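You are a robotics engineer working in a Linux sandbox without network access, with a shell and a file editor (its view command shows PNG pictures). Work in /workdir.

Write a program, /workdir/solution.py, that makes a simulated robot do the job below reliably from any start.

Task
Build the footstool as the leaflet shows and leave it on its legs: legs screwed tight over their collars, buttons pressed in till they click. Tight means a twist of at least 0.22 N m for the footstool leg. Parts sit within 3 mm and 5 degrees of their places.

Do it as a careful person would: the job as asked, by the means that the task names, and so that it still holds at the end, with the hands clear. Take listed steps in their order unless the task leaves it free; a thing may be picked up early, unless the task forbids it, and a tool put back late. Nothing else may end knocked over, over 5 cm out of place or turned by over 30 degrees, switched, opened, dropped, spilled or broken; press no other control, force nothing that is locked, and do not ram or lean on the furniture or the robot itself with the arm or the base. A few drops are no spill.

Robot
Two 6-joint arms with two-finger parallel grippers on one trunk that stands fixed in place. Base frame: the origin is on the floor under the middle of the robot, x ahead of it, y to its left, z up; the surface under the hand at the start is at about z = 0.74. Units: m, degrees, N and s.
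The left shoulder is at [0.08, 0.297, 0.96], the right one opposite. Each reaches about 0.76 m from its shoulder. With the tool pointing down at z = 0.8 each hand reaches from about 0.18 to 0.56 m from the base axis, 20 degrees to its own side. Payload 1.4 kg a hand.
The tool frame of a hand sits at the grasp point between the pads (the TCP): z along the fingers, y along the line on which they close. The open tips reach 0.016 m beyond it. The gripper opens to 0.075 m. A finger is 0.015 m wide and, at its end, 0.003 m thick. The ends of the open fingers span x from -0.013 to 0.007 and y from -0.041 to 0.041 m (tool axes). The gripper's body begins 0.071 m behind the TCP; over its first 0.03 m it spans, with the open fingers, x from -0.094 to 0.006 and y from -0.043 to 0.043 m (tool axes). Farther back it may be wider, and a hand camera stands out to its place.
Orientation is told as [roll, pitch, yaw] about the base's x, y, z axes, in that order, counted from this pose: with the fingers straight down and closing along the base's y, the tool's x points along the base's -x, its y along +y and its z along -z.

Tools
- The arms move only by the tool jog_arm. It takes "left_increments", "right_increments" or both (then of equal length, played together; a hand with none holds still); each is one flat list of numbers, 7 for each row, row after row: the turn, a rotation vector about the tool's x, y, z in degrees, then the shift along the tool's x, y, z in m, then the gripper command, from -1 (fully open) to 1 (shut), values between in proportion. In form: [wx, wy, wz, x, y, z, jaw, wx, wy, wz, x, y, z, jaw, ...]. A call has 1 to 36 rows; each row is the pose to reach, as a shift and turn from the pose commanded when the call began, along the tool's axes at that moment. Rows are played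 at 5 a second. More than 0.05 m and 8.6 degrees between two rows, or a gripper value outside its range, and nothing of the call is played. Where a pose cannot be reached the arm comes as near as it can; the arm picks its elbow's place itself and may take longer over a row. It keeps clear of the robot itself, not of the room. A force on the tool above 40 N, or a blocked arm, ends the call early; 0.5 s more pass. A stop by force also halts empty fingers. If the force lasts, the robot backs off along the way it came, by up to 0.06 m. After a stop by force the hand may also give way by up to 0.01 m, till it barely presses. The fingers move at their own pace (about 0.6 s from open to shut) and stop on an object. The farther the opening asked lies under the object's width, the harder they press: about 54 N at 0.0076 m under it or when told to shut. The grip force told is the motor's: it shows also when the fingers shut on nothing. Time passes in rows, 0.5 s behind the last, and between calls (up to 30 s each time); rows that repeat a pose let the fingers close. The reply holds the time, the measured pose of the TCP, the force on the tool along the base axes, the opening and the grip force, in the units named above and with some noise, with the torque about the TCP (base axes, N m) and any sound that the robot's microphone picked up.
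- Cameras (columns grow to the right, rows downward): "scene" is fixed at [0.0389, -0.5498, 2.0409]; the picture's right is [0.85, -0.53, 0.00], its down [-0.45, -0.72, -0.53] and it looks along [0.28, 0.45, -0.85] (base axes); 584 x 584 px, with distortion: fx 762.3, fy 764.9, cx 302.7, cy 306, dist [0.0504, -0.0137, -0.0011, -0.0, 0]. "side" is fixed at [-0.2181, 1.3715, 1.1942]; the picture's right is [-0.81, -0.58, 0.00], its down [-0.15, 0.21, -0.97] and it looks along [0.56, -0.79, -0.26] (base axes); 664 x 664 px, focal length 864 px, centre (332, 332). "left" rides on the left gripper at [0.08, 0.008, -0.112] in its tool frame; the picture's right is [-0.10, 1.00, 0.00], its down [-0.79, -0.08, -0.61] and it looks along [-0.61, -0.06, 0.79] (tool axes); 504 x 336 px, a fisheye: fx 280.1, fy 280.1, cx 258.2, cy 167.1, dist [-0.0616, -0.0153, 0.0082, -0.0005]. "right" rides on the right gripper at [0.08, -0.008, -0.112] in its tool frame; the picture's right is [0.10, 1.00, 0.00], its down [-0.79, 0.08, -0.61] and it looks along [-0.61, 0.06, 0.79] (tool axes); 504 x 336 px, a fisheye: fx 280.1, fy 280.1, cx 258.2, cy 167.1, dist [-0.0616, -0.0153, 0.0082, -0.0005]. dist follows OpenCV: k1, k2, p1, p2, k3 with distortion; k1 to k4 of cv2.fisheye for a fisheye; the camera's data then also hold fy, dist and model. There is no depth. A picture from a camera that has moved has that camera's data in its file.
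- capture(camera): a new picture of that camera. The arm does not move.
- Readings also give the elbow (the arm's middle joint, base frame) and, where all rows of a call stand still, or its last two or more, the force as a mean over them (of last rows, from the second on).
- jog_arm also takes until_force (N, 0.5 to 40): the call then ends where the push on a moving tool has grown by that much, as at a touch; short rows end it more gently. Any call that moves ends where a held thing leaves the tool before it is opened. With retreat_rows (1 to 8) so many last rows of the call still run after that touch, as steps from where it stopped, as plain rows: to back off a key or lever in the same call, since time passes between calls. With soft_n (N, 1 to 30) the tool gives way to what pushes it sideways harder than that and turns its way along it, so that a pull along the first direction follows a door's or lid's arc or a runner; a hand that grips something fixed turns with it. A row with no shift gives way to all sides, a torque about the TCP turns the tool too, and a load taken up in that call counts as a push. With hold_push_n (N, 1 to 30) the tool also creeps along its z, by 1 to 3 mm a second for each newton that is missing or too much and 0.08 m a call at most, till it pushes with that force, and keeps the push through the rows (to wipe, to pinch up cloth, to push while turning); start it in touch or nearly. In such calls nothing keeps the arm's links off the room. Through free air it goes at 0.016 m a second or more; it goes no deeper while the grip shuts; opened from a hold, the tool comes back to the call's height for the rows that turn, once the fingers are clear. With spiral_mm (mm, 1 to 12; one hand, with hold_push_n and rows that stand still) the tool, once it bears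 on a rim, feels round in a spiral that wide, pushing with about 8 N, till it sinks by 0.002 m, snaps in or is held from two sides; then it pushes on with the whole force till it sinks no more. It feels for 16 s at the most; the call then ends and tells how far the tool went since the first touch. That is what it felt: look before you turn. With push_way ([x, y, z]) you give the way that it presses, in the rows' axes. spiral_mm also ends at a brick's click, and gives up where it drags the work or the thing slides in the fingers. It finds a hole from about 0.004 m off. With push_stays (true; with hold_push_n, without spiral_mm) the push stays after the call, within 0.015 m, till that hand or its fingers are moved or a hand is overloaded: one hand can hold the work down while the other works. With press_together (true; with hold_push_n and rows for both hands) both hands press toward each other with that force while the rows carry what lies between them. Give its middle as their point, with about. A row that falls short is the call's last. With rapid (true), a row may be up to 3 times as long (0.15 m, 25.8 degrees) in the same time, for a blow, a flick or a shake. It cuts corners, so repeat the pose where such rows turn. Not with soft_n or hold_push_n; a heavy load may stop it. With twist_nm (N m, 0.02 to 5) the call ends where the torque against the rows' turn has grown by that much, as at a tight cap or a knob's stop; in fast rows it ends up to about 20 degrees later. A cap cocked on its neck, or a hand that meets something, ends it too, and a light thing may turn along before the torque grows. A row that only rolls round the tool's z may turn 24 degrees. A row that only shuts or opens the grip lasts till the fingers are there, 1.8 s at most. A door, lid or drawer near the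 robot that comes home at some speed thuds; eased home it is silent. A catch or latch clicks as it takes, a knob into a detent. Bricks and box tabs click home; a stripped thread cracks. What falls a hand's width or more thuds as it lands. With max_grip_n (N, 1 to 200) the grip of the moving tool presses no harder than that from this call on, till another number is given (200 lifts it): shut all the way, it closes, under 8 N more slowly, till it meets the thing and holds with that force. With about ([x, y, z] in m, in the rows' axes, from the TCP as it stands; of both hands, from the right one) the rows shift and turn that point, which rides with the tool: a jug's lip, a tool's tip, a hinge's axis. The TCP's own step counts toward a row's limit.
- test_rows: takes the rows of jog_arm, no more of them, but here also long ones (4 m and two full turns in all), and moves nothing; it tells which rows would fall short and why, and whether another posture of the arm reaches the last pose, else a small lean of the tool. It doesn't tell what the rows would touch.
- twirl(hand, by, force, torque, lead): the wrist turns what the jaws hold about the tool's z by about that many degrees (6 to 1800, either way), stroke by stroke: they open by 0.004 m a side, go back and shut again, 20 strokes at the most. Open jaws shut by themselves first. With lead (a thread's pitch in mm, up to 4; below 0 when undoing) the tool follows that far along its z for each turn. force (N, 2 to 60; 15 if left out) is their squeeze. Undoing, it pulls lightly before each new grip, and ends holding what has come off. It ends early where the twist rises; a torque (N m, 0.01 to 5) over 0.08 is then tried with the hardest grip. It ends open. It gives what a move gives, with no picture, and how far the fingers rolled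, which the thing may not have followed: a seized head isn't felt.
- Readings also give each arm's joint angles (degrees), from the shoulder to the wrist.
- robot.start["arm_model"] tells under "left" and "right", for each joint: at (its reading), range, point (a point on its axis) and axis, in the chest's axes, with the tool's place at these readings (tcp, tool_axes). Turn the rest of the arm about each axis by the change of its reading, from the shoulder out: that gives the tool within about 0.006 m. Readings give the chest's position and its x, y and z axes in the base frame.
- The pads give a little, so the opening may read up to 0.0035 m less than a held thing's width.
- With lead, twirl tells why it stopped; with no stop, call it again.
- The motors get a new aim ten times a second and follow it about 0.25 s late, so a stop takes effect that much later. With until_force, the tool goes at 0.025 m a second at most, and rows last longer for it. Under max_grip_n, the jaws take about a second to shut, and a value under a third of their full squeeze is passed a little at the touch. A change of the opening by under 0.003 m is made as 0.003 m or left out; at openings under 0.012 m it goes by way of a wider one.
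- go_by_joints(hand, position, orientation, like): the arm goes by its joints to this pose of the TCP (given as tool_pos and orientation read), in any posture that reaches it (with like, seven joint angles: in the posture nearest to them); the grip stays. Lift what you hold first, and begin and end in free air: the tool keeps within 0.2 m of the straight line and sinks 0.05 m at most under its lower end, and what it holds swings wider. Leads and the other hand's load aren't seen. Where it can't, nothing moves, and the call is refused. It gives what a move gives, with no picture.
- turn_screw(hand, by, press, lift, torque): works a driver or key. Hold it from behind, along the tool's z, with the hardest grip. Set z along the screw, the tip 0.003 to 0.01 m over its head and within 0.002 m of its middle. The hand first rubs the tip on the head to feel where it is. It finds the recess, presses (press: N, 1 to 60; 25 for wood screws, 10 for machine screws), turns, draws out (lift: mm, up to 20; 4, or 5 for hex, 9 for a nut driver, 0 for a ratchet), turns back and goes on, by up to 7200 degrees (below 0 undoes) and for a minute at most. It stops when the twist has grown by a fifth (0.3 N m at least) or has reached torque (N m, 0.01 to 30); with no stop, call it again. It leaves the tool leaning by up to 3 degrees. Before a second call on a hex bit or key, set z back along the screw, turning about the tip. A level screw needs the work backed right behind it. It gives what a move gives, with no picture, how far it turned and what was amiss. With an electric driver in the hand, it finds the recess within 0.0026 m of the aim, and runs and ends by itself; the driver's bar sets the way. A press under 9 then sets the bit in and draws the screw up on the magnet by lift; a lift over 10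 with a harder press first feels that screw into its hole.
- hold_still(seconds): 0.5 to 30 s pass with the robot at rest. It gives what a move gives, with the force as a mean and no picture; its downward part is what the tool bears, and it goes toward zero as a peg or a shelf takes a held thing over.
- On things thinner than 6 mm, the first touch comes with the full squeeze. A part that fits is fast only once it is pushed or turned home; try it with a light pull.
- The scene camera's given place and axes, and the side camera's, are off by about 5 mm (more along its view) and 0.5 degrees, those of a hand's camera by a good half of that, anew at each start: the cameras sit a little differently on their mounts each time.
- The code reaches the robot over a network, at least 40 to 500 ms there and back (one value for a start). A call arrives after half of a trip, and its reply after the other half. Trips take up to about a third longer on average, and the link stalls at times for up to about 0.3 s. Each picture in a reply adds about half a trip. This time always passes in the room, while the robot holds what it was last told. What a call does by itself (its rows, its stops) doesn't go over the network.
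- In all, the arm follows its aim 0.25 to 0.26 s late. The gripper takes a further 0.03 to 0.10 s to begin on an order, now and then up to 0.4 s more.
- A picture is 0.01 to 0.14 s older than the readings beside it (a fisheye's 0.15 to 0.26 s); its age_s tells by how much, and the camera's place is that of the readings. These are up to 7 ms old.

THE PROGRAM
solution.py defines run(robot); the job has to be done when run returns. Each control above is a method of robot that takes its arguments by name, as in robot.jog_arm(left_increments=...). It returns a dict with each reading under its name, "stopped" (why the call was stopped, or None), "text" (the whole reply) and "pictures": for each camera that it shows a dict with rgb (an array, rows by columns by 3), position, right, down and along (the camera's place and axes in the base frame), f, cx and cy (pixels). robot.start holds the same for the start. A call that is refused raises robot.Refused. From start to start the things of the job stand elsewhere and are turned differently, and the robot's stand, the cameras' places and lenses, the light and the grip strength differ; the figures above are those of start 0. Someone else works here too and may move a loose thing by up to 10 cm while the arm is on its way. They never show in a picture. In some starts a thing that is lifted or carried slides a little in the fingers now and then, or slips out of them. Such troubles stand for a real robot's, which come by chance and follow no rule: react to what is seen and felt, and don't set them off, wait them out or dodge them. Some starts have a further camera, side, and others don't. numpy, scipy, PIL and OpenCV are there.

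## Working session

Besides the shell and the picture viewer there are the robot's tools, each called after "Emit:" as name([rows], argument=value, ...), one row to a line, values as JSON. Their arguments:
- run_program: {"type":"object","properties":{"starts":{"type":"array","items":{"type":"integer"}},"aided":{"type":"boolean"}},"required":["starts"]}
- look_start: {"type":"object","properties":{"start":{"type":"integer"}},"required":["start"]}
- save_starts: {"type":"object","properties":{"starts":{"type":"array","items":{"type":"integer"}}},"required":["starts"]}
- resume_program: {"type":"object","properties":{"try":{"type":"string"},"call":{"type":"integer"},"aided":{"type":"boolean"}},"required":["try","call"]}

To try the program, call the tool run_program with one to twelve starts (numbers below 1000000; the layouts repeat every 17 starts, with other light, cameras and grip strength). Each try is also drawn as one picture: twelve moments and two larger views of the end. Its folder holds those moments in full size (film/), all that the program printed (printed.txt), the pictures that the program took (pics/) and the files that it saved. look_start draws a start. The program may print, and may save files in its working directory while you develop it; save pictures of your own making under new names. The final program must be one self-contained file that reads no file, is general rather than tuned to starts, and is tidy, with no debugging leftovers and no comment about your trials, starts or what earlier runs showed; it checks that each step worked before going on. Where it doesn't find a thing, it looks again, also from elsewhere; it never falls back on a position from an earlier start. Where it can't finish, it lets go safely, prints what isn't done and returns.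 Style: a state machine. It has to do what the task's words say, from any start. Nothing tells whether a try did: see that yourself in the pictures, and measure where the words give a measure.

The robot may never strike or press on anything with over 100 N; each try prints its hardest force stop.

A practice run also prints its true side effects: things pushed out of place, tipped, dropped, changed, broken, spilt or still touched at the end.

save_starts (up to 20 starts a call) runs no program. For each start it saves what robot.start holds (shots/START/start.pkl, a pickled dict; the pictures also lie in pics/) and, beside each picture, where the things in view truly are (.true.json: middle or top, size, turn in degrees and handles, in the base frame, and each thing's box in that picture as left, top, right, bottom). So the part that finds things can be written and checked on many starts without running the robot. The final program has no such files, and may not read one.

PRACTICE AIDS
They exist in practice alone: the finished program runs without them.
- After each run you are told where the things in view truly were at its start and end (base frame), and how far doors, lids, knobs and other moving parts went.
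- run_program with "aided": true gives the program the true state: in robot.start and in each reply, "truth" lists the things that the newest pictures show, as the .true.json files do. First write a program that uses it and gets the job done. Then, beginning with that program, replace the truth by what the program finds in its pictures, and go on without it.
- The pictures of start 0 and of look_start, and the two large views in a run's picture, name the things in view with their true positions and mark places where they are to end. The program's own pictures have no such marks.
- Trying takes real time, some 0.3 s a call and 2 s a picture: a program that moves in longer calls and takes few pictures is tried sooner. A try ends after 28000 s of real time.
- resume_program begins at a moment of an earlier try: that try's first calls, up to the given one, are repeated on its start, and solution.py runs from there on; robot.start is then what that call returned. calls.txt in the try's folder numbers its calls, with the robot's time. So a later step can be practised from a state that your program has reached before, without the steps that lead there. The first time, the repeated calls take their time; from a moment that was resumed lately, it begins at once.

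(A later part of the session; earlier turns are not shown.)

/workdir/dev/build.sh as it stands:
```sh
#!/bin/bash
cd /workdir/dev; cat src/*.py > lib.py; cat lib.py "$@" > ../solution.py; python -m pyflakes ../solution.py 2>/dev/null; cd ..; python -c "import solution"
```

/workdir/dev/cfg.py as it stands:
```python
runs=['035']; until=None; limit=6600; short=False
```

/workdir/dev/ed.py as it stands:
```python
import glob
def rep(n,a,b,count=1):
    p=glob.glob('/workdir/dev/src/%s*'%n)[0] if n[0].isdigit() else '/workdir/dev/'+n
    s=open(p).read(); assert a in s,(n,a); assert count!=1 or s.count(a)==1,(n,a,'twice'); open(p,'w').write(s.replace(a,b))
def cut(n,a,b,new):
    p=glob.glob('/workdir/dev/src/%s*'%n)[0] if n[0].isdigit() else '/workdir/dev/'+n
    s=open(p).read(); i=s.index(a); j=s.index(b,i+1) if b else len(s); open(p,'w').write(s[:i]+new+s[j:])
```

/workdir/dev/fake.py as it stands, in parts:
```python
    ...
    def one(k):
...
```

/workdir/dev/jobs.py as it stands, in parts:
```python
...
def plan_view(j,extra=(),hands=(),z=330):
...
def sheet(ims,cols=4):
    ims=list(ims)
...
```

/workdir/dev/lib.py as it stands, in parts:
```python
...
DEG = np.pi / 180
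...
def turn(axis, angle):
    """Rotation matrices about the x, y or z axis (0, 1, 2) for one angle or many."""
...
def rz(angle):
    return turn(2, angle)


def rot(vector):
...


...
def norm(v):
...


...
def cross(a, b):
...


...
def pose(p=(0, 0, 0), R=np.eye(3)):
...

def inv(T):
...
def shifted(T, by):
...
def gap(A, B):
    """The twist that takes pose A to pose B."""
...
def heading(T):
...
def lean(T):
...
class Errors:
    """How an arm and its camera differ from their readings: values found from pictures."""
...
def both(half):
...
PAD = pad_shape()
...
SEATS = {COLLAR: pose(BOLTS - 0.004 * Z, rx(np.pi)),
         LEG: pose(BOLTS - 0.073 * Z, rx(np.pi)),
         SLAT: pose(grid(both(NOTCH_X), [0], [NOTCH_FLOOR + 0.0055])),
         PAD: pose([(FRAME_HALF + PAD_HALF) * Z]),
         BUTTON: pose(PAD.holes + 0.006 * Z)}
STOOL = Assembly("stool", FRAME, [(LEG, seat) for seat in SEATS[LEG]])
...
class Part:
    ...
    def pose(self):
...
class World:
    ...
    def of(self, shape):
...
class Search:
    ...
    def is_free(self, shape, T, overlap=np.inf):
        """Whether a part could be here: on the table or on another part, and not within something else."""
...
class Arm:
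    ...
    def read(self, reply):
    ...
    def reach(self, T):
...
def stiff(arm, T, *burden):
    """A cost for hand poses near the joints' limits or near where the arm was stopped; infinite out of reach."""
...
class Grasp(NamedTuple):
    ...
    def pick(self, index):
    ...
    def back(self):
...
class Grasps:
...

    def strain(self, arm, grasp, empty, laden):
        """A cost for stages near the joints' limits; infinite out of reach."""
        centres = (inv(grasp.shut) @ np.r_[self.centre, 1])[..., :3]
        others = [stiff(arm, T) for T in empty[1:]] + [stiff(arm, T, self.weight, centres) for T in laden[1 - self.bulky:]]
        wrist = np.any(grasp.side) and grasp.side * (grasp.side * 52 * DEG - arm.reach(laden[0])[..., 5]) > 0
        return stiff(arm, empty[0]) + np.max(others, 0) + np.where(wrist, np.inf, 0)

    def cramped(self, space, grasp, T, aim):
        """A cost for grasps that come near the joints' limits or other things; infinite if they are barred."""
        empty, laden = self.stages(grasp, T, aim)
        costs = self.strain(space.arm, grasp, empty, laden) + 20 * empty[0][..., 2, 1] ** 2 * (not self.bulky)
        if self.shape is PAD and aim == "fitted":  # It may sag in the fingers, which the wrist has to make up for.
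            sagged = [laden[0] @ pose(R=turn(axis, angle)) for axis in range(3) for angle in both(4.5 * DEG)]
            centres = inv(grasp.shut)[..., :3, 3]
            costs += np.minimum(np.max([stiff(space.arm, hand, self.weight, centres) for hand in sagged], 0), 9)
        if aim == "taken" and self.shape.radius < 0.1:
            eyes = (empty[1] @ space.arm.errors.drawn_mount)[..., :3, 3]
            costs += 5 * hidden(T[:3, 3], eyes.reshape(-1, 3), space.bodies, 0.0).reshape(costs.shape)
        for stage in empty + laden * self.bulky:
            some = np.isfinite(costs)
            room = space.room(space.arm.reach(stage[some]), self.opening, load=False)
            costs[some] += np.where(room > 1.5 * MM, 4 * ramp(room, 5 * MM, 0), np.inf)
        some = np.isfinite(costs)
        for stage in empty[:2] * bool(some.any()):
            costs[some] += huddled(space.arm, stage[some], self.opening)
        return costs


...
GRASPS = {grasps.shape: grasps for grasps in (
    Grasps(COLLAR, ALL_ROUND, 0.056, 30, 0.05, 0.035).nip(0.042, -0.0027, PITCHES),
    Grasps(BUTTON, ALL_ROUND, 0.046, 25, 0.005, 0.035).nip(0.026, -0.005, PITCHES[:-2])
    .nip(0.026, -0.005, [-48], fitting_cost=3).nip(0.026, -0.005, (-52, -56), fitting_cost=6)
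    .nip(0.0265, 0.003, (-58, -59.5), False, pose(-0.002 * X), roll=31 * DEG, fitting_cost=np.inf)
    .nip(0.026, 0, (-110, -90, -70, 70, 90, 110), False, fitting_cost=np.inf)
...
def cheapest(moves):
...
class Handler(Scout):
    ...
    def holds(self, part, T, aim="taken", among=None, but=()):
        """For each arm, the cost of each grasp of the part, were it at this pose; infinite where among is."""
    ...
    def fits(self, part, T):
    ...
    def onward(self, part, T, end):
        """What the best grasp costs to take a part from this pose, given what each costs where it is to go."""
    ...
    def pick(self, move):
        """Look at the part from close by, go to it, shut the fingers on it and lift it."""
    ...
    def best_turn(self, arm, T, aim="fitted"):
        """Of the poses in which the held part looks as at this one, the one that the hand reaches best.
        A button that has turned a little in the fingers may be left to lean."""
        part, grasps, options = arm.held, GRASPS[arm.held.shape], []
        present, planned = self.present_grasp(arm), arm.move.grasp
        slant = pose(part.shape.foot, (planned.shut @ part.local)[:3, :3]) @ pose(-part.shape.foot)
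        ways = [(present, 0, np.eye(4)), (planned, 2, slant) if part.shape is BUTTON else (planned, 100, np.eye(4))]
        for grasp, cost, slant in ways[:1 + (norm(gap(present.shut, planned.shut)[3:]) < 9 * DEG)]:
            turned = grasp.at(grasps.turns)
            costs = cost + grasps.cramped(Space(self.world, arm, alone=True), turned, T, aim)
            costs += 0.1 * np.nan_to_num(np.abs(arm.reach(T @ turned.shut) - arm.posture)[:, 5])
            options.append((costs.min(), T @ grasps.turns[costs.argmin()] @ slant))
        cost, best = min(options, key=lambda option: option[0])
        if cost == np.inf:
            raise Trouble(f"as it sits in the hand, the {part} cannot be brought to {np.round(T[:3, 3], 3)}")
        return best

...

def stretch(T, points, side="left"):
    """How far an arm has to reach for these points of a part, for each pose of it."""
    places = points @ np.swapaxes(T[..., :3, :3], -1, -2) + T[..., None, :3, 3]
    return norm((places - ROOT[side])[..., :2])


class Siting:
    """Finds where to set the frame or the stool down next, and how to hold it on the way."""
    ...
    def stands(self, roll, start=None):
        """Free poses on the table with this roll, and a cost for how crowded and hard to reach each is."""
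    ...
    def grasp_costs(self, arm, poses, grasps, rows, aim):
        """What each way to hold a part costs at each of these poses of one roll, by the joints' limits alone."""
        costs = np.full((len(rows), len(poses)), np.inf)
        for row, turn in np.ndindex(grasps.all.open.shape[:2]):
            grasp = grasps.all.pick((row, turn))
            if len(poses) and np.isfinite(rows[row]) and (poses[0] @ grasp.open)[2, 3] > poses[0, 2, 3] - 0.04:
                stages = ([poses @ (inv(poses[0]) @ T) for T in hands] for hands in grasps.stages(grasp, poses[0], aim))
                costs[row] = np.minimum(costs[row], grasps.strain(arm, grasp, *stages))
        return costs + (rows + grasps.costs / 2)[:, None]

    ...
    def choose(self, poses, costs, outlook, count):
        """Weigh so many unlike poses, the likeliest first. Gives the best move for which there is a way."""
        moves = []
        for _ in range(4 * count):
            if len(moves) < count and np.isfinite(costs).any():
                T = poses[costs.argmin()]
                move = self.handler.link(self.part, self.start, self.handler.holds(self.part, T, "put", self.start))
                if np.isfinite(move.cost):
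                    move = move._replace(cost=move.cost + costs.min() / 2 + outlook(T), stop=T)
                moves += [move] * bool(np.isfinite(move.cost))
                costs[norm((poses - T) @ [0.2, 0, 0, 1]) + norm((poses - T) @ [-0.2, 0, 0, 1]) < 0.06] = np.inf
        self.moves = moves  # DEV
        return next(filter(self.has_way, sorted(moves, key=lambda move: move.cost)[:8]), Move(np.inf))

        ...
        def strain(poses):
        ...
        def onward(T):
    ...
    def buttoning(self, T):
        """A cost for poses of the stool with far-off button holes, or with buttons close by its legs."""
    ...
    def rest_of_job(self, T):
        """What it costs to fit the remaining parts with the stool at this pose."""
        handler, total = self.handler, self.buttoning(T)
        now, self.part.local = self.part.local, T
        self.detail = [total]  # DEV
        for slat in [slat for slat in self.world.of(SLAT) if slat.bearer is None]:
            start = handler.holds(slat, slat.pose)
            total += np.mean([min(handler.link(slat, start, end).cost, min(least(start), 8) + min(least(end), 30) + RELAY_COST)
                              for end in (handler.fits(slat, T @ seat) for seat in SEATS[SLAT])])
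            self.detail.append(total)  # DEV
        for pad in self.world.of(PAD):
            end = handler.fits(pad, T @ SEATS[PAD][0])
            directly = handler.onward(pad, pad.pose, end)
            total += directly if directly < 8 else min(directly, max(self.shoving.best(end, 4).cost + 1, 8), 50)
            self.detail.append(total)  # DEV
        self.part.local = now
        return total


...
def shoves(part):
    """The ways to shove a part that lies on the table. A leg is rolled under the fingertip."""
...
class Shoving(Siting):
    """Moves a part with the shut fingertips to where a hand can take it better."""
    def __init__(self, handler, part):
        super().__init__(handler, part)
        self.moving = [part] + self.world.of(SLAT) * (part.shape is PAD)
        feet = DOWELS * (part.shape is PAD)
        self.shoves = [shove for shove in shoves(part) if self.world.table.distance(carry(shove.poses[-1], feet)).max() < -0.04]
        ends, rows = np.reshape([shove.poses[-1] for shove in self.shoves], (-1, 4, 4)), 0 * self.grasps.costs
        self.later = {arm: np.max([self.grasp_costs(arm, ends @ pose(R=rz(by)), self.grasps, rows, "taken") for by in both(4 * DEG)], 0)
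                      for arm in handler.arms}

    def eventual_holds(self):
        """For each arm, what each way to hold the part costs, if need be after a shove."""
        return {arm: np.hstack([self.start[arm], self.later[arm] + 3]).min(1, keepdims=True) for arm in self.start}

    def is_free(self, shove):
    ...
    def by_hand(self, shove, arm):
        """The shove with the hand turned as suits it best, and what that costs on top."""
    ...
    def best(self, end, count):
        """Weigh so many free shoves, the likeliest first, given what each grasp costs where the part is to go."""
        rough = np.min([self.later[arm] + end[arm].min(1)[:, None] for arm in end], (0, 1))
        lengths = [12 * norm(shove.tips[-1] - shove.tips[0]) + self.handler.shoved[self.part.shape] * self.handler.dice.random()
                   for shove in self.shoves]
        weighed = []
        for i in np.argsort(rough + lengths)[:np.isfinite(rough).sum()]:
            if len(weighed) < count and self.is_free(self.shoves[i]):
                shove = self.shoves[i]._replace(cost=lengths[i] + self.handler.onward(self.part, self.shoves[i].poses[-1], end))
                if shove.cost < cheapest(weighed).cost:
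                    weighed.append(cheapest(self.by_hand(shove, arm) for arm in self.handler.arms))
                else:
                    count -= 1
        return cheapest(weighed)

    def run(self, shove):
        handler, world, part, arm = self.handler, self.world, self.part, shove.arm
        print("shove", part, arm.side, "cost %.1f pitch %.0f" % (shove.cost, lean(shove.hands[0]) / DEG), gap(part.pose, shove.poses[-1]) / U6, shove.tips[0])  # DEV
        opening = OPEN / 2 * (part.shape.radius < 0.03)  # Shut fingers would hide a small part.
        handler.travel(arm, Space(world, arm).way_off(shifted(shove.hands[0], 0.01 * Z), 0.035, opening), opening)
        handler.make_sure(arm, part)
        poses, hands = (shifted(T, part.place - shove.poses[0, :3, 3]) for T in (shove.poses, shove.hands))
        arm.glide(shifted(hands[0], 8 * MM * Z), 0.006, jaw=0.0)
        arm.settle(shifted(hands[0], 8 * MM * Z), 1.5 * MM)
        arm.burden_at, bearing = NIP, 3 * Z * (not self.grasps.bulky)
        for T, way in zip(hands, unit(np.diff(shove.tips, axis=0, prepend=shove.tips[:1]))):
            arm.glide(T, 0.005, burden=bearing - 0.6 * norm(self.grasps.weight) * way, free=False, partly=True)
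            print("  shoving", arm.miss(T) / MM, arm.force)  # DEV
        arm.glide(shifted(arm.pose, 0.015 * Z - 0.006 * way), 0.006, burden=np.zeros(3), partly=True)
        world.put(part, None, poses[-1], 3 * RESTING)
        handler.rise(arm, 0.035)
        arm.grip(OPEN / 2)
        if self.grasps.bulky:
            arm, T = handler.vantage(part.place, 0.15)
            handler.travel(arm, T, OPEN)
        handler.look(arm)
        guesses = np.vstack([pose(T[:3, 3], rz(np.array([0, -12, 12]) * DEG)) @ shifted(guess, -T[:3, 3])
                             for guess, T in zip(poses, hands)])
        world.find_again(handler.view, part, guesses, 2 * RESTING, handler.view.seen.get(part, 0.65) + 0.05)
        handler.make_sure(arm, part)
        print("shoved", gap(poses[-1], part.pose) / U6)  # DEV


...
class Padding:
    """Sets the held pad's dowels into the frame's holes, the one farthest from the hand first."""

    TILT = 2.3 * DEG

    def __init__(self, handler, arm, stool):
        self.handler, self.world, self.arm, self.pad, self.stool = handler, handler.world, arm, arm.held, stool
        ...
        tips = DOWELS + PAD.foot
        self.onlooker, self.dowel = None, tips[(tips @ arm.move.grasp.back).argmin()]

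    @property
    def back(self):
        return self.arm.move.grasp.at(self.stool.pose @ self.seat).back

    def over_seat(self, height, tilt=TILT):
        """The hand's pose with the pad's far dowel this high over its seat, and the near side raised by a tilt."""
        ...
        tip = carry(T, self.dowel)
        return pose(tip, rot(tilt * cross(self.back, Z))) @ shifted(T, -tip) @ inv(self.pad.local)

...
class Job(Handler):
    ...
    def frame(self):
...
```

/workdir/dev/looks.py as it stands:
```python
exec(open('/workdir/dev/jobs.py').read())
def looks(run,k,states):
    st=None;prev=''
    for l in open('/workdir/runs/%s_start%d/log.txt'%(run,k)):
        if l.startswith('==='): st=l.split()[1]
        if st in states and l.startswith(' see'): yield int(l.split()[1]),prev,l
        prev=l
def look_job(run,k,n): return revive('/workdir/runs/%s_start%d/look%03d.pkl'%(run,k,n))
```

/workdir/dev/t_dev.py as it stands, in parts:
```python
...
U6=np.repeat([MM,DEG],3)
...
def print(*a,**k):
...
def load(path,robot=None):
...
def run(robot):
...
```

```bash
cd /workdir/dev; python - <<'E'
from ed import *
rep('60','''    def strain(self, arm, grasp, empty, laden):
        """A cost for stages near the joints' limits; infinite out of reach."""
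        centres = (inv(grasp.shut) @ np.r_[self.centre, 1])[..., :3]
        others = [stiff(arm, T) for T in empty[1:]] + [stiff(arm, T, self.weight, centres) for T in laden[1 - self.bulky:]]
        wrist = np.any(grasp.side) and grasp.side * (grasp.side * 52 * DEG - arm.reach(laden[0])[..., 5]) > 0
        return stiff(arm, empty[0]) + np.max(others, 0) + np.where(wrist, np.inf, 0)
''','''    def strain(self, arm, grasp, aim, empty, laden):
        """A cost for stages near the joints' limits; infinite out of reach."""
        centres = (inv(grasp.shut) @ np.r_[self.centre, 1])[..., :3]
        others = [stiff(arm, T) for T in empty[1:]] + [stiff(arm, T, self.weight, centres) for T in laden[1 - self.bulky:]]
        wrist = np.any(grasp.side) and grasp.side * (grasp.side * 52 * DEG - arm.reach(laden[0])[..., 5]) > 0
        costs = stiff(arm, empty[0]) + np.max(others, 0) + np.where(wrist, np.inf, 0)
        if self.shape is PAD and aim == "fitted":  # It may sag in the fingers, which the wrist has to make up for.
            some = np.isfinite(costs)
            sagged = [laden[0][some] @ pose(R=turn(axis, angle)) for axis in range(3) for angle in both(4.5 * DEG)]
            centres = np.broadcast_to(centres, (*costs.shape, 3))[some]
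            costs[some] += np.minimum(stiff(arm, np.array(sagged), self.weight, centres).max(0), 9)
        return costs
''')
cut('60','        costs = self.strain(space.arm, grasp, empty, laden)','        if aim == "taken" and self.shape.radius','''        costs = self.strain(space.arm, grasp, aim, empty, laden) + 20 * empty[0][..., 2, 1] ** 2 * (not self.bulky)
''')
rep('70','grasps.strain(arm, grasp, *stages)','grasps.strain(arm, grasp, aim, *stages)')
E
grep -n "\.strain(" src/*.py; bash build.sh t_dev.py
cat > tmp2.py <<'E'
exec(open('/workdir/dev/looks.py').read())
P=builtins.print
g=GRASPS[PAD]
def name(r):
    G=g.all.pick((r,0)); s=G.shut; long=abs(s[1,3])>.085 and abs(G.back[1])>.5
    return '%s as%+.0f sl%+.0f roll%+.0f p%.0f own%.1f'%('L' if long else 'S',100*(s[0,3] if long else s[1,3]),np.arcsin(cross(G.back,s[:3,2])[2])/DEG,s[2,1],lean(G.open)/DEG,g.costs[r])
ims=[]
for f in sorted(glob.glob('/workdir/runs/035_start*')):
    j=load(sorted(glob.glob(f+'/state_*'),key=os.path.getmtime)[-1])[0]; P(f[-2:],j.arms[1].errors.values[Errors.ZERO]/DEG,end='; ')
P()
for k in (8,5):
    job=load('/workdir/dev/jobs/%d_slats.pkl'%k); w=job.world; pad=w.of(PAD)[0]; arm=job.arms[1]
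    si=Siting(job,job.frame); sh=Shoving(job,pad); si.shoving=sh
    poses,costs=si.stands(0.0)
    ev=sh.eventual_holds()
    G=si.grasp_costs(arm,poses@shifted(SEATS[PAD][0],.024*Z),g,ev[arm].min(1),'fitted'); pd=G.min(0); b=si.buttoning(poses)
    P(k,len(poses),'pad',pad.place,heading(pad.pose)/DEG)
    tot=costs+b+pd
    for i in np.argsort(tot)[:30:3]:
        r=G[:,i].argmin(); end=job.fits(pad,poses[i]@SEATS[PAD][0])
        now=job.frame.local; job.frame.local=poses[i]; end=job.fits(pad,poses[i]@SEATS[PAD][0]); job.frame.local=now
        R=si.rest_of_job(poses[i])
        P('  ',poses[i][:2,3],'%.0f'%(heading(poses[i])/DEG),'site %.1f but %.1f pad %.1f'%(costs[i],b[i],pd[i]),name(r),'end %.1f'%end[arm][r].min(),'rest',np.diff(si.detail,prepend=0))
    ims.append(plan_view(job,[(STOOL,poses[tot.argmin()],(0,0,255))],z=420))
sheet(ims,2)
E
time python tmp2.py
```

```text
src/60_handle.py:86:        costs = self.strain(space.arm, grasp, aim, empty, laden) + 20 * empty[0][..., 2, 1] ** 2 * (not self.bulky)
src/70_turn.py:50:                costs[row] = np.minimum(costs[row], grasps.strain(arm, grasp, aim, *stages))
68 [ 0.01  0.04  0.75 -2.39  0.17  1.13]; 69 [-0.03  0.23  0.28 -1.78  0.13 -1.88]; 71 [-0.38 -0.11  0.21  0.19  2.14 -0.17]; 72 [-0.01  0.11  0.26  2.46  0.97 -3.14]; 73 [-0.09  0.42  0.74 -1.49 -0.27  0.27]; 74 [ 0.2  -0.27  0.67 -2.09 -0.04 -4.95]; 76 [-0.36  0.18 -0.16  6.99  2.06  0.83]; 77 [-0.15 -0.03  0.37 -0.34  1.48  2.86]; 78 [ 0.3  -0.13  0.41 -0.55 -1.18  0.63]; 81 [-0.17 -0.29  0.76 -0.35  0.13 -1.13]; 83 [ 0.1  -0.16  0.35 -3.07  0.21  2.45]; 84 [ 0.06 -0.19  0.16 -2.49 -0.9   1.97]; 
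8 892 pad [0.51 0.45 0.77] 0.18206372805699547
   [0.49 0.09] 135 site 0.6 but 4.3 pad 9.9 L as+9 sl-30 roll+1 p74 own2.9 end 5.3 rest [ 4.33  1.78  1.73 50.  ]
   [0.46 0.14] 112 site 0.6 but 0.5 pad 14.0 L as+6 sl-10 roll+1 p71 own0.9 end 10.4 rest [ 0.52  0.46  0.42 50.  ]
   [0.49 0.07] 128 site 0.6 but 6.2 pad 8.5 L as+9 sl-30 roll+1 p74 own2.9 end 3.9 rest [ 6.21  1.66  1.61 50.  ]
   [0.46 0.14] 120 site 0.6 but 0.6 pad 14.3 L as+5 sl-20 roll+1 p72 own1.1 end 10.6 rest [ 0.58  0.48  0.44 50.  ]
   [0.46 0.09] 112 site 0.6 but 0.8 pad 14.3 L as+5 sl-20 roll+1 p72 own1.1 end 10.6 rest [ 0.82  0.54  0.5  50.  ]
   [0.49 0.09] 90 site 0.5 but 1.3 pad 14.1 L as+6 sl+10 roll+1 p71 own0.9 end 10.4 rest [ 1.28  0.52  0.49 17.21]
   [0.51 0.16] 142 site 0.7 but 3.6 pad 11.6 L as+9 sl-30 roll+1 p74 own2.9 end 7.0 rest [ 3.64  1.54  1.49 50.  ]
   [0.49 0.11] 112 site 0.5 but 1.6 pad 13.9 L as+6 sl-10 roll+1 p71 own0.9 end 10.3 rest [ 1.64  0.57  0.53 50.  ]
   [0.51 0.11] 135 site 0.5 but 7.3 pad 8.3 L as+9 sl-30 roll+1 p74 own2.9 end 3.7 rest [ 7.32  1.79  1.74 50.  ]
   [0.44 0.09] 105 site 0.6 but 1.6 pad 14.0 L as+6 sl-10 roll+1 p71 own0.9 end 10.4 rest [ 1.64  0.46  0.42 50.  ]
5 1007 pad [0.36 0.47 0.77] -1.1900415335307448
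   [0.46 0.11] 128 site 0.6 but 1.0 pad 7.1 L as+9 sl-30 roll+1 p74 own2.9 end 2.4 rest [ 1.    1.27  1.01 19.96]
   [0.46 0.09] 120 site 0.6 but 1.2 pad 6.9 L as+9 sl-30 roll+1 p74 own2.9 end 2.3 rest [ 1.23  1.66  0.75 20.44]
   [0.44 0.09] 128 site 0.5 but 1.0 pad 7.3 L as+9 sl-30 roll+1 p74 own2.9 end 2.7 rest [ 0.98  1.19  0.95 50.  ]
   [0.44 0.07] 120 site 0.5 but 1.4 pad 7.0 L as+9 sl-30 roll+1 p74 own2.9 end 2.4 rest [ 1.43  1.3   1.02 19.83]
   [0.49 0.14] 120 site 0.7 but 0.9 pad 7.8 L as+9 sl-20 roll+1 p72 own2.6 end 3.3 rest [ 0.86  1.66  0.65 17.84]
   [0.42 0.04] 120 site 0.6 but 1.7 pad 7.3 L as+9 sl-30 roll+1 p74 own2.9 end 2.6 rest [ 1.73  1.23  0.98 21.32]
   [0.46 0.09] 112 site 0.5 but 1.0 pad 8.3 L as+9 sl-20 roll+1 p72 own2.6 end 3.8 rest [ 1.02  1.47  0.62 17.91]
   [0.46 0.09] 7 site 0.4 but 0.9 pad 8.9 L as-9 sl+20 roll-1 p72 own2.6 end 3.9 rest [0.86 1.7  0.7  9.84]
   [0.46 0.16] 135 site 0.7 but 0.5 pad 9.0 L as+9 sl-30 roll+1 p74 own2.9 end 4.3 rest [ 0.53  1.08  0.64 21.49]
   [0.46 0.07] 7 site 0.4 but 2.4 pad 7.4 L as-9 sl+20 roll-1 p72 own2.6 end 2.5 rest [2.43 1.83 0.95 8.77]
real	0m16.559s
user	0m16.523s
sys	0m0.032s
```

```bash
cd /workdir/dev; for k in 68 69 71 72 73 74 76 77 78 83 84; do echo "--- $k"; awk '/^=== pad/{p=1} /^=== buttons/{p=0} p' ../runs/035_start$k/log.txt | grep -E '^(fetch|shift|pad:|recover|lost|seen)' | sed 's/ at \[[^]]*\]//' | cut -c1-100 | head -14 | tr '\n' ';'; echo; done; grep -n "DOWELS =" src/*.py
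```

```text
--- 68
fetch pad left cost 4.4 pitch 74 False;seen [26.83  3.9  78.41  3.49 15.21 -1.84];
--- 69
fetch pad left cost 15.5 pitch 74 False;seen [  4.15 -18.27  21.25   4.3   38.34  -0.37];pad: as it sits in the hand, the pad cannot be brought to [0.44 0.16 0.95];recover: as it sits in the hand, the pad cannot be brought to [0.41 0.59 0.77];recover: as it sits in the hand, the pad cannot be brought to [0.41 0.59 0.77];lost sight of the pad;fetch pad left cost 12.7 pitch 72 False;seen [20.63  4.98 63.51  2.47 15.07 -3.31];lost sight of the button;
--- 71
fetch pad left cost 4.6 pitch 74 False;seen [ 14.46 -15.02  53.47   9.23  10.63  -1.46];
--- 72
fetch pad left cost 6.2 pitch 74 False;seen [ 16.69 -10.63  51.22   7.59  13.6   -2.68];
--- 73
shift pad left cost 20.2 pitch 67 [0.44 0.57 0.77] 0;seen [34.8  12.34 58.23  2.61 19.68  4.3 ];pad: the left arm cannot reach its goal;shift pad left cost 22.4 pitch 67 [0.44 0.57 0.77] 0;seen [31.15  8.18 63.16  1.74 19.37  3.43];fetch pad left cost 9.4 pitch 69 False;seen [ -5.1   19.61  52.23 -15.85  -3.28   2.91];
--- 74
shift pad left cost 34.4 pitch 71 [0.61 0.4  0.77] 105;seen [  5.11 -24.59  66.77  18.58   1.29  -1.12];lost sight of the pad;pad: the pad is not where it should be;fetch pad left cost 14.6 pitch 71 False;seen [31.1  11.79 51.97 -0.13 17.04  1.64];
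--- 76
shift pad left cost 34.2 pitch 71 [0.66 0.47 0.77] 120;seen [-22.79  53.38  48.   -16.59   0.84  13.32];pad: as it sits in the hand, the pad cannot be brought to [0.66 0.47 0.77];shift pad left cost 35.2 pitch 71 [0.66 0.47 0.77] 120;seen [-12.58  32.16  49.86 -19.36   1.55   6.81];pad: the left arm was stopped: stopped in row 30 (left hand): the arm was blocked; the commanded pos;shift pad left cost 41.4 pitch 74 [0.73 0.5  0.77] 120;seen [ -5.75  29.52  48.59 -12.94   1.72  -0.76];pad: the left arm was stopped: stopped in row 30 (left hand): the arm was blocked; the commanded pos;shift pad left cost 51.6 pitch 69 [0.54 0.52 0.77] 23;seen [ -4.2  -38.89  37.16  13.16  11.73  -5.76];pad: as it sits in the hand, the pad cannot be brought to [0.54 0.52 0.77];shift pad left cost 53.0 pitch 69 [0.54 0.52 0.77] 23;seen [ -8.05 -41.92  39.71  13.44  12.31  -6.35];
--- 77
fetch pad left cost 12.4 pitch 74 False;seen [ -7.    34.17  34.7  -16.23 -10.49  -7.5 ];pad: as it sits in the hand, the pad cannot be brought to [0.42 0.23 0.95];recover: as it sits in the hand, the pad cannot be brought to [0.43 0.59 0.77];fetch pad left cost 18.5 pitch 69 False;seen [ -3.47  27.35  42.27 -17.95  -7.46  -3.98];
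--- 78
fetch pad left cost 13.3 pitch 71 False;seen [18.62 -4.55 70.33  3.43 15.83 -2.32];
--- 83
fetch pad left cost 5.6 pitch 74 False;seen [36.45  7.7  41.07  8.33 17.51  4.14];
--- 84
fetch pad left cost 4.4 pitch 74 False;seen [27.83  2.69 41.62  2.96 18.24  2.13];
src/05_parts.py:163:DOWELS = np.array([[0.12, 0, 0], [-0.12, 0, 0], [0, 0.08, 0], [0, -0.08, 0]])
```

```bash
cd /workdir/dev; python - <<'E'
from ed import *
rep('75','''    TILT = 2.3 * DEG

''','')
rep('75','''        self.onlooker, self.dowel = None, tips[(tips @ arm.move.grasp.back).argmin()]
''','''        self.onlooker, self.dowel = None, tips[(tips @ arm.move.grasp.back).argmin()]
        self.tilt = min(np.array([2.3, 4.5, 7, 9.5]) * DEG, key=lambda tilt: stiff(arm, self.over_seat(0.045, tilt)) + 60 * tilt)
        print("tilt", self.tilt / DEG, gap(inv(arm.move.grasp.shut), self.pad.local) / U6)  # DEV
''')
rep('75','def over_seat(self, height, tilt=TILT):','def over_seat(self, height, tilt=None):')
rep('75','rot(tilt * cross(self.back, Z))','rot((tilt or self.tilt) * cross(self.back, Z))')
rep('60','(norm(gap(present.shut, planned.shut)[3:]) < 9 * DEG)','(norm(gap(present.shut, planned.shut)[3:]) < (13 if part.shape is PAD else 9) * DEG)')
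E
bash build.sh t_dev.py
cat > tmp2.py <<'E'
exec(open('/workdir/dev/looks.py').read())
P=builtins.print
g=GRASPS[PAD]
def name(r):
    G=g.all.pick((r,0)); s=G.shut; long=abs(s[1,3])>.085 and abs(G.back[1])>.5
    return '%s as%+.0f sl%+.0f roll%+.0f p%.0f own%.1f'%('L' if long else 'S',100*(s[0,3] if long else s[1,3]),np.arcsin(cross(G.back,s[:3,2])[2])/DEG,s[2,1],lean(G.open)/DEG,g.costs[r])
ims=[]
for k in (8,5):
    job=load('/workdir/dev/jobs/%d_slats.pkl'%k); w=job.world; pad=w.of(PAD)[0]; arm=job.arms[1]
    si=Siting(job,job.frame); s=Shoving(job,pad); si.shoving=s
    poses,costs=si.stands(0.0)
    ev=s.eventual_holds()
    G=si.grasp_costs(arm,poses@shifted(SEATS[PAD][0],.024*Z),g,ev[arm].min(1),'fitted'); pd=G.min(0); b=si.buttoning(poses)
    tot=costs+b+pd; i=tot.argmin(); job.frame.local=poses[i]
    end=job.fits(pad,poses[i]@SEATS[PAD][0]); e=end[arm].min(1); L=s.later[arm]+e[:,None]; ex=[]; hs=[]
    P(k,'free',sum(s.is_free(x) for x in s.shoves),len(s.shoves))
    for i in np.argsort(L.min(0))[:10]:
        r=L[:,i].argmin(); P('  total',gap(pad.pose,s.shoves[i].poses[-1])[[0,1,5]]/U6[[0,1,5]],name(r),'%.1f end %.1f'%(L[r,i],e[r]),s.is_free(s.shoves[i]),'%.1f'%s.by_hand(s.shoves[i]._replace(cost=0),arm).cost,'%.1f'%job.onward(pad,s.shoves[i].poses[-1],end))
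        if len(ex)<2: ex.append((PAD,s.shoves[i].poses[-1],(0,0,255)))
    ims.append(plan_view(job,ex,z=420))
sheet(ims,2)
E
time python tmp2.py
```

```text
8 free 227 273
  total [ 67.69 -11.46 -19.58] L as+9 sl-30 roll+1 p74 own2.9 6.9 end 5.3 True 0.1 inf
  total [25.96 57.14 -9.23] L as+9 sl-30 roll+1 p74 own2.9 6.9 end 5.3 True 0.1 inf
  total [ 29.52  -4.06 -16.03] L as+9 sl-30 roll+1 p74 own2.9 7.0 end 5.3 True 0.1 inf
  total [ 46.79  10.9  -14.13] L as+9 sl-30 roll+1 p74 own2.9 7.0 end 5.3 True 0.0 inf
  total [ -0.44 140.     0.  ] L as+9 sl-30 roll+1 p74 own2.9 7.0 end 5.3 True 0.1 10.6
  total [ 47.85  -5.6  -13.71] L as+9 sl-30 roll+1 p74 own2.9 7.0 end 5.3 True 0.1 inf
  total [113.01 -77.35 -29.14] L as+9 sl-30 roll+1 p74 own2.9 7.0 end 5.3 False 0.3 inf
  total [ -0.32 100.     0.  ] L as+9 sl-30 roll+1 p74 own2.9 7.0 end 5.3 True 0.1 inf
  total [ 1.94 24.4  -9.46] L as+9 sl-30 roll+1 p74 own2.9 7.0 end 5.3 True 0.1 inf
  total [ -4.71  17.74 -10.63] L as+9 sl-30 roll+1 p74 own2.9 7.0 end 5.3 True 0.1 inf
5 free 125 199
  total [133.25  40.63  -3.71] L as+9 sl-30 roll+1 p74 own2.9 4.1 end 2.4 True 9.0 14.8
  total [171.77  50.64  -4.77] L as+9 sl-30 roll+1 p74 own2.9 4.1 end 2.4 True 9.1 14.6
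  total [ 66.85 -37.49 -16.19] L as+9 sl-30 roll+1 p74 own2.9 4.1 end 2.4 True 0.0 21.7
  total [94.91 29.9  -2.65] L as+9 sl-30 roll+1 p74 own2.9 4.1 end 2.4 True 8.9 15.8
  total [ 90.19 -57.51 -22.67] L as+9 sl-30 roll+1 p74 own2.9 4.2 end 2.4 False 0.1 15.1
  total [26.59  7.01 -8.07] L as+9 sl-30 roll+1 p74 own2.9 4.2 end 2.4 True 1.3 17.0
  total [ 47.95 -24.28 -11.33] L as+9 sl-30 roll+1 p74 own2.9 4.2 end 2.4 True 0.0 29.8
  total [66.3  21.39 -1.85] L as+9 sl-30 roll+1 p74 own2.9 4.2 end 2.4 True 8.9 28.4
  total [27.46 -2.45 -7.83] L as+9 sl-30 roll+1 p74 own2.9 4.2 end 2.4 True 0.0 24.2
  total [ 0.83 39.99  0.  ] L as+9 sl-30 roll+1 p74 own2.9 4.2 end 2.4 True 0.0 19.0
real	0m14.568s
user	0m14.447s
sys	0m0.035s
```

View /workdir/view/a.png

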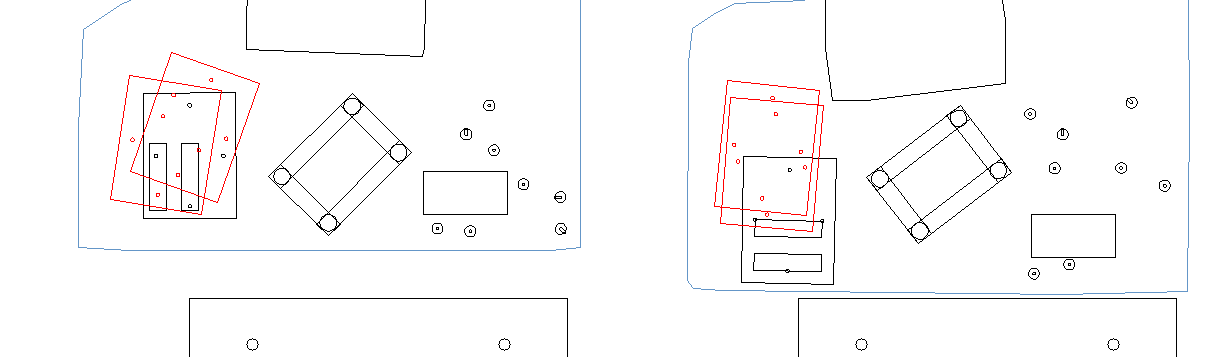

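```bash
cd /workdir/dev; python - <<'E'
from ed import *
rep('70','''def stretch(T, points''','''def alike(poses, T):
    """Which of these poses of a large part differ little from this one."""
    return norm((poses - T) @ [0.2, 0, 0, 1]) + norm((poses - T) @ [-0.2, 0, 0, 1]) < 0.06


def stretch(T, points''')
rep('70','costs[norm((poses - T) @ [0.2, 0, 0, 1]) + norm((poses - T) @ [-0.2, 0, 0, 1]) < 0.06] = np.inf','costs[alike(poses, T)] = np.inf')
rep('72','''        ends, rows = np.reshape([shove.poses[-1] for shove in self.shoves], (-1, 4, 4)), 0 * self.grasps.costs
        self.later = {arm: np.max([self.grasp_costs(arm, ends @ pose(R=rz(by)), self.grasps, rows, "taken") for by in both(4 * DEG)], 0)
                      for arm in handler.arms}
''','''        self.ends = np.reshape([shove.poses[-1] for shove in self.shoves], (-1, 4, 4))
        self.later = {arm: np.max([self.grasp_costs(arm, self.ends @ pose(R=rz(by)), self.grasps, 0 * self.grasps.costs, "taken")
                                   for by in both(4 * DEG)], 0) for arm in handler.arms}
''')
cut('72','''        weighed = []
''','    def run(self, shove)','''        weighed, costs = [], rough + lengths
        while count and np.isfinite(costs).any():
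            i = costs.argmin()
            shove, costs[i] = self.shoves[i], np.inf
            if self.is_free(shove):
                shove, count = shove._replace(cost=lengths[i] + self.handler.onward(self.part, self.ends[i], end)), count - 1
                if shove.cost < cheapest(weighed).cost:
                    weighed.append(cheapest(self.by_hand(shove, arm) for arm in self.handler.arms))
                costs += alike(self.ends, self.ends[i]) * min(shove.cost - lengths[i] - rough[i], 4) / 2
        return cheapest(weighed)

''')
rep('70','self.shoving.best(end, 4)','self.shoving.best(end, 8)')
E
bash build.sh t_dev.py; time BEGIN=turn_over UNTIL=buttons python fake.py 8 5 6 9; for k in 8 5 6 9; do echo "-- $k"; grep -v "fetch slat" /tmp/dry$k.txt | sed 's/ at \[[^]]*\]//' | cut -c1-130; done
```

```text
-- 8
== turn_over cpu 0 t 0
shift stool left cost 3.1 pitch 170 [0.51 0.14 0.84] 105
shift stool left cost 18.2 pitch 90 [0.49 0.21 0.89] 172
shift stool left cost 23.3 pitch 20 [0.46 0.11 0.89] 7
rest 18.899610262376974 [ 0.73  0.54  0.5  17.13]
== slats cpu 54 t 142
== pad cpu 54 t 198
shove pad left cost 16.1 pitch 0 [ -5.18 -45.24   0.07  -0.11   0.05  26.58] [0.44 0.58 0.77]
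fetch pad left cost 14.6 pitch 74 False
tilt 2.3 [ 0.  0. -0.  0.  0.  0.]
== buttons cpu 65 t 285
== end cpu 65 t 285
-- 5
== turn_over cpu 0 t 0
shift stool left cost 3.0 pitch 170 [0.39 0.09 0.84] 90
shift stool left cost 15.7 pitch 90 [0.44 0.16 0.89] 112
rest 17.859358386891284 [ 0.17  1.    0.37 16.32]
== slats cpu 42 t 99
== pad cpu 43 t 160
shove pad left cost 15.3 pitch 0 [27.32 56.51 -0.03  0.02 -0.01 -9.23] [0.29 0.34 0.77]
fetch pad left cost 14.3 pitch 72 False
tilt 2.3 [-0.  0. -0.  0. -0. -0.]
== buttons cpu 53 t 241
== end cpu 53 t 241
-- 6
== turn_over cpu 0 t 0
shift stool left cost 3.1 pitch 170 [ 0.39 -0.08  0.84] 7
shift stool right cost 16.6 pitch 20 [0.42 0.04 0.89] 68
shift stool right cost 16.7 pitch 20 [ 0.44 -0.03  0.89] 105
rest 12.212738810375921 [1.77 1.22 1.22 8.  ]
== slats cpu 71 t 151
== pad cpu 72 t 214
shove pad left cost 6.4 pitch 0 [146.07  18.59  -0.06   0.     0.1   32.19] [0.26 0.35 0.77]
fetch pad left cost 4.0 pitch 72 False
tilt 2.3 [ 0. -0.  0. -0.  0.  0.]
== buttons cpu 77 t 299
== end cpu 77 t 299
-- 9
== turn_over cpu 0 t 0
shift stool left cost 2.9 pitch 170 [0.46 0.21 0.84] 45
shift stool left cost 17.1 pitch 90 [0.49 0.16 0.89] 7
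rest 11.492944059573233 [1.28 1.27 0.94 8.  ]
== slats cpu 44 t 104
== pad cpu 45 t 170
shove pad left cost 6.5 pitch 0 [ 25.86 -34.03   0.08  -0.06  -0.    16.55] [0.31 0.67 0.77]
fetch pad left cost 5.3 pitch 74 False
tilt 2.3 [-0.  0. -0.  0.  0. -0.]
== buttons cpu 51 t 255
== end cpu 51 t 255
real	2m10.770s
user	4m5.071s
sys	0m1.031s
```

```bash
cd /workdir/dev; python - <<'E'
from ed import *
rep('72','''        return {arm: np.hstack([self.start[arm], self.later[arm] + 3]).min(1, keepdims=True) for arm in self.start}
''','''        costs, rough = self.start, np.min(list(self.later.values()), (0, 1))
        for i in rough.argsort():
            if rough[i] < 5 and self.is_free(self.shoves[i]):
                after = self.handler.holds(self.part, self.ends[i], among={arm: self.later[arm][:, [i]] for arm in costs})
                costs = {arm: np.minimum(costs[arm], after[arm] + 3) for arm in costs}
                rough[alike(self.ends, self.ends[i])] = np.inf
        return costs
''')
E
bash build.sh t_dev.py; time BEGIN=turn_over UNTIL=buttons python fake.py 8 5; for k in 8 5; do echo "-- $k"; grep -v "fetch slat" /tmp/dry$k.txt | sed 's/ at \[[^]]*\]//' | cut -c1-130; done; grep -h "^shift stool" ../runs/035_start*/log.txt | awk '{print $9}' | tr '\n' ' '; grep -h "^turn_over:" ../runs/035_start*/log.txt | cut -c1-100
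```

```text
-- 8
== turn_over cpu 0 t 0
shift stool left cost 3.1 pitch 170 [0.51 0.14 0.84] 105
shift stool left cost 21.5 pitch 90 [0.46 0.11 0.89] 120
shift stool left cost 26.8 pitch 28 [0.46 0.11 0.89] 0
rest 17.59750887715584 [ 0.77  0.59  0.55 15.7 ]
== slats cpu 55 t 143
== pad cpu 55 t 200
shove pad left cost 14.7 pitch 0 [94.9  -9.45  0.4  -0.11  0.06 28.26] [0.34 0.45 0.77]
fetch pad left cost 12.8 pitch 74 False
tilt 2.3 [ 0.  0.  0.  0. -0. -0.]
== buttons cpu 65 t 286
== end cpu 65 t 286
-- 5
== turn_over cpu 0 t 0
shift stool left cost 3.0 pitch 170 [0.39 0.09 0.84] 90
shift stool left cost 17.6 pitch 90 [0.46 0.11 0.89] 128
shift stool left cost 17.1 pitch 28 [0.46 0.11 0.89] 0
rest 11.592313261077607 [0.77 1.26 1.01 8.56]
== slats cpu 56 t 142
== pad cpu 56 t 203
shove pad left cost 7.6 pitch 0 [ 38.26 -55.13   0.17  -0.07   0.05  31.9 ] [0.23 0.61 0.77]
fetch pad left cost 5.6 pitch 74 False
tilt 2.3 [ 0.  0.  0.  0.  0. -0.]
== buttons cpu 61 t 287
== end cpu 61 t 287
3.1 15.2 11.0 3.1 15.7 2.7 12.1 2.9 19.6 12.7 2.9 20.5 31.5 3.1 18.3 3.2 27.7 28.6 30.0 3.3 23.1 67.3 3.0 23.6 25.2 3.0 23.3 21.1 2.9 18.5 43.7 3.0 13.5 3.0 10.9 turn_over: the fingers missed the stool at [0.495, 0.159, 0.841]
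turn_over: the fingers missed the stool at [0.494, 0.158, 0.841]
turn_over: the fingers missed the stool at [0.494, 0.157, 0.841]
real	1m5.795s
user	2m5.930s
sys	0m0.559s
```

```bash
cd /workdir/dev; time UNTIL=collars python fake.py 11 13; for k in 11 13; do echo "-- $k"; cat /tmp/dry$k.txt | cut -c1-170; done; grep "^===" ../runs/035_start81/log.txt | head -5
```

```text
-- 11
== clear_bench cpu 0 t 0
shift button at [0.503, 0.176, 0.758] left cost 3.8 pitch 0 [0.53 0.61 0.75] -135
fine miss [ 0. -0.  0.]
shift button at [0.447, -0.121, 0.766] right cost 1.9 pitch 0 [ 0.5  -0.3   0.75] -135
fine miss [0. 0. 0.]
shove slat at [0.176, 0.321, 0.746] left cost 16.9 pitch 50 [24.63  5.94 -0.02  0.02 -0.01 20.25] [0.15 0.25 0.75]
shift slat at [0.2, 0.326, 0.746] left cost 13.8 pitch 10 [0.23 0.58 0.8 ] 159
shove slat at [0.182, 0.094, 0.746] right cost 6.8 pitch 40 [24.31  7.14 -0.01  0.01 -0.01 20.25] [0.16 0.02 0.75]
shift slat at [0.206, 0.101, 0.746] left cost 4.4 pitch 20 [0.36 0.69 0.8 ] 69
== collars cpu 5 t 194
== end cpu 5 t 194
-- 13
== clear_bench cpu 0 t 0
shift button at [0.359, -0.053, 0.758] right cost 1.9 pitch 0 [ 0.37 -0.39  0.75] -135
fine miss [ 0.  0. -0.]
shove slat at [0.2, 0.261, 0.746] left cost 4.4 pitch 50 [ 38.56 -11.37  -0.04  -0.03   0.01 -32.4 ] [0.17 0.33 0.75]
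shift slat at [0.238, 0.249, 0.746] left cost 1.1 pitch 10 [0.31 0.53 0.8 ] -169
shove slat at [0.18, -0.004, 0.746] right cost 7.3 pitch 40 [38.18  8.64 -0.03  0.01 -0.01 16.53] [ 0.16 -0.04  0.75]
shift slat at [0.218, 0.004, 0.746] left cost 8.8 pitch 20 [0.38 0.54 0.8 ] -169
== collars cpu 6 t 159
== end cpu 6 t 159
=== survey call 1 t 1 cpu 1
=== clear_bench call 55 t 100 cpu 12
=== clear_bench call 79 t 136 cpu 14
=== clear_bench call 82 t 151 cpu 20
=== clear_bench call 88 t 167 cpu 25
real	0m6.411s
user	0m11.205s
sys	0m0.203s
```

```bash
cd /workdir/dev; echo "runs=['035']; until='collars'; limit=500; short=False" > cfg.py; bash build.sh t_dev.py
```

```text
(no output)
```

Emit:
resume_program(try="035_start81", call=79, aided=true)

```text
start 81: the program ran to its end; ended at 464 s after 176 calls; force stops 0; side effects: none; picture: runs/037_start81/film.png
truly, at the start (base frame, m): footstool frame middle [0.392, 0.124, 0.762], turned -172.0 degrees; leg collar middle [0.561, -0.112, 0.744], turned -125.0 degrees; leg collar middle [0.445, -0.132, 0.744], turned 86.0 degrees; leg collar middle [0.443, -0.377, 0.744], turned -114.0 degrees; leg collar middle [0.43, -0.287, 0.744], turned 134.0 degrees; footstool slat middle [0.2, 0.263, 0.746], turned 0.0 degrees; footstool slat middle [0.18, -0.002, 0.746], turned 5.0 degrees; footstool pad middle [0.393, 0.492, 0.767], turned -79.0 degrees; footstool leg middle [0.439, -0.061, 0.805], turned -133.0 degrees; footstool leg middle [0.539, -0.044, 0.805], turned -85.0 degrees; footstool leg middle [0.485, -0.197, 0.805], turned -50.0 degrees; footstool leg middle [0.252, -0.382, 0.805], turned -57.0 degrees; footstool button middle [0.366, -0.24, 0.751], turned 74.0 degrees; footstool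 button middle [0.359, -0.052, 0.751], turned -127.0 degrees; footstool button middle [0.363, -0.155, 0.751], turned -53.0 degrees; footstool button middle [0.182, -0.126, 0.751], turned -39.0 degrees
truly, at the end (base frame, m): footstool frame middle [0.393, 0.127, 0.762], turned -173.0 degrees; leg collar middle [0.561, -0.112, 0.744], turned -125.0 degrees; leg collar middle [0.445, -0.132, 0.744], turned 86.0 degrees; leg collar middle [0.443, -0.377, 0.744], turned -114.0 degrees; leg collar middle [0.43, -0.287, 0.744], turned 134.0 degrees; footstool slat middle [0.315, 0.53, 0.801], turned 10.0 degrees; footstool slat middle [0.468, 0.505, 0.801], turned 11.0 degrees; footstool pad middle [0.397, 0.494, 0.767], turned -82.0 degrees; footstool leg middle [0.439, -0.061, 0.805], turned -133.0 degrees; footstool leg middle [0.539, -0.044, 0.805], turned -85.0 degrees; footstool leg middle [0.485, -0.197, 0.805], turned -50.0 degrees; footstool leg middle [0.252, -0.382, 0.805], turned -57.0 degrees; footstool button middle [0.366, -0.24, 0.751], turned 74.0 degrees; footstool button middle [0.364, -0.376, 0.748], turned -140.0 degrees; footstool button middle [0.363, -0.155, 0.751], turned -53.0 degrees; footstool button middle [0.182, -0.126, 0.751], turned -39.0 degrees
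resumed /workdir/runs/035_start81/state_79_136.1.pkl 0.0020
ended ('collars', 255, 464.0) t 464.0 real 411 cpu 41
```

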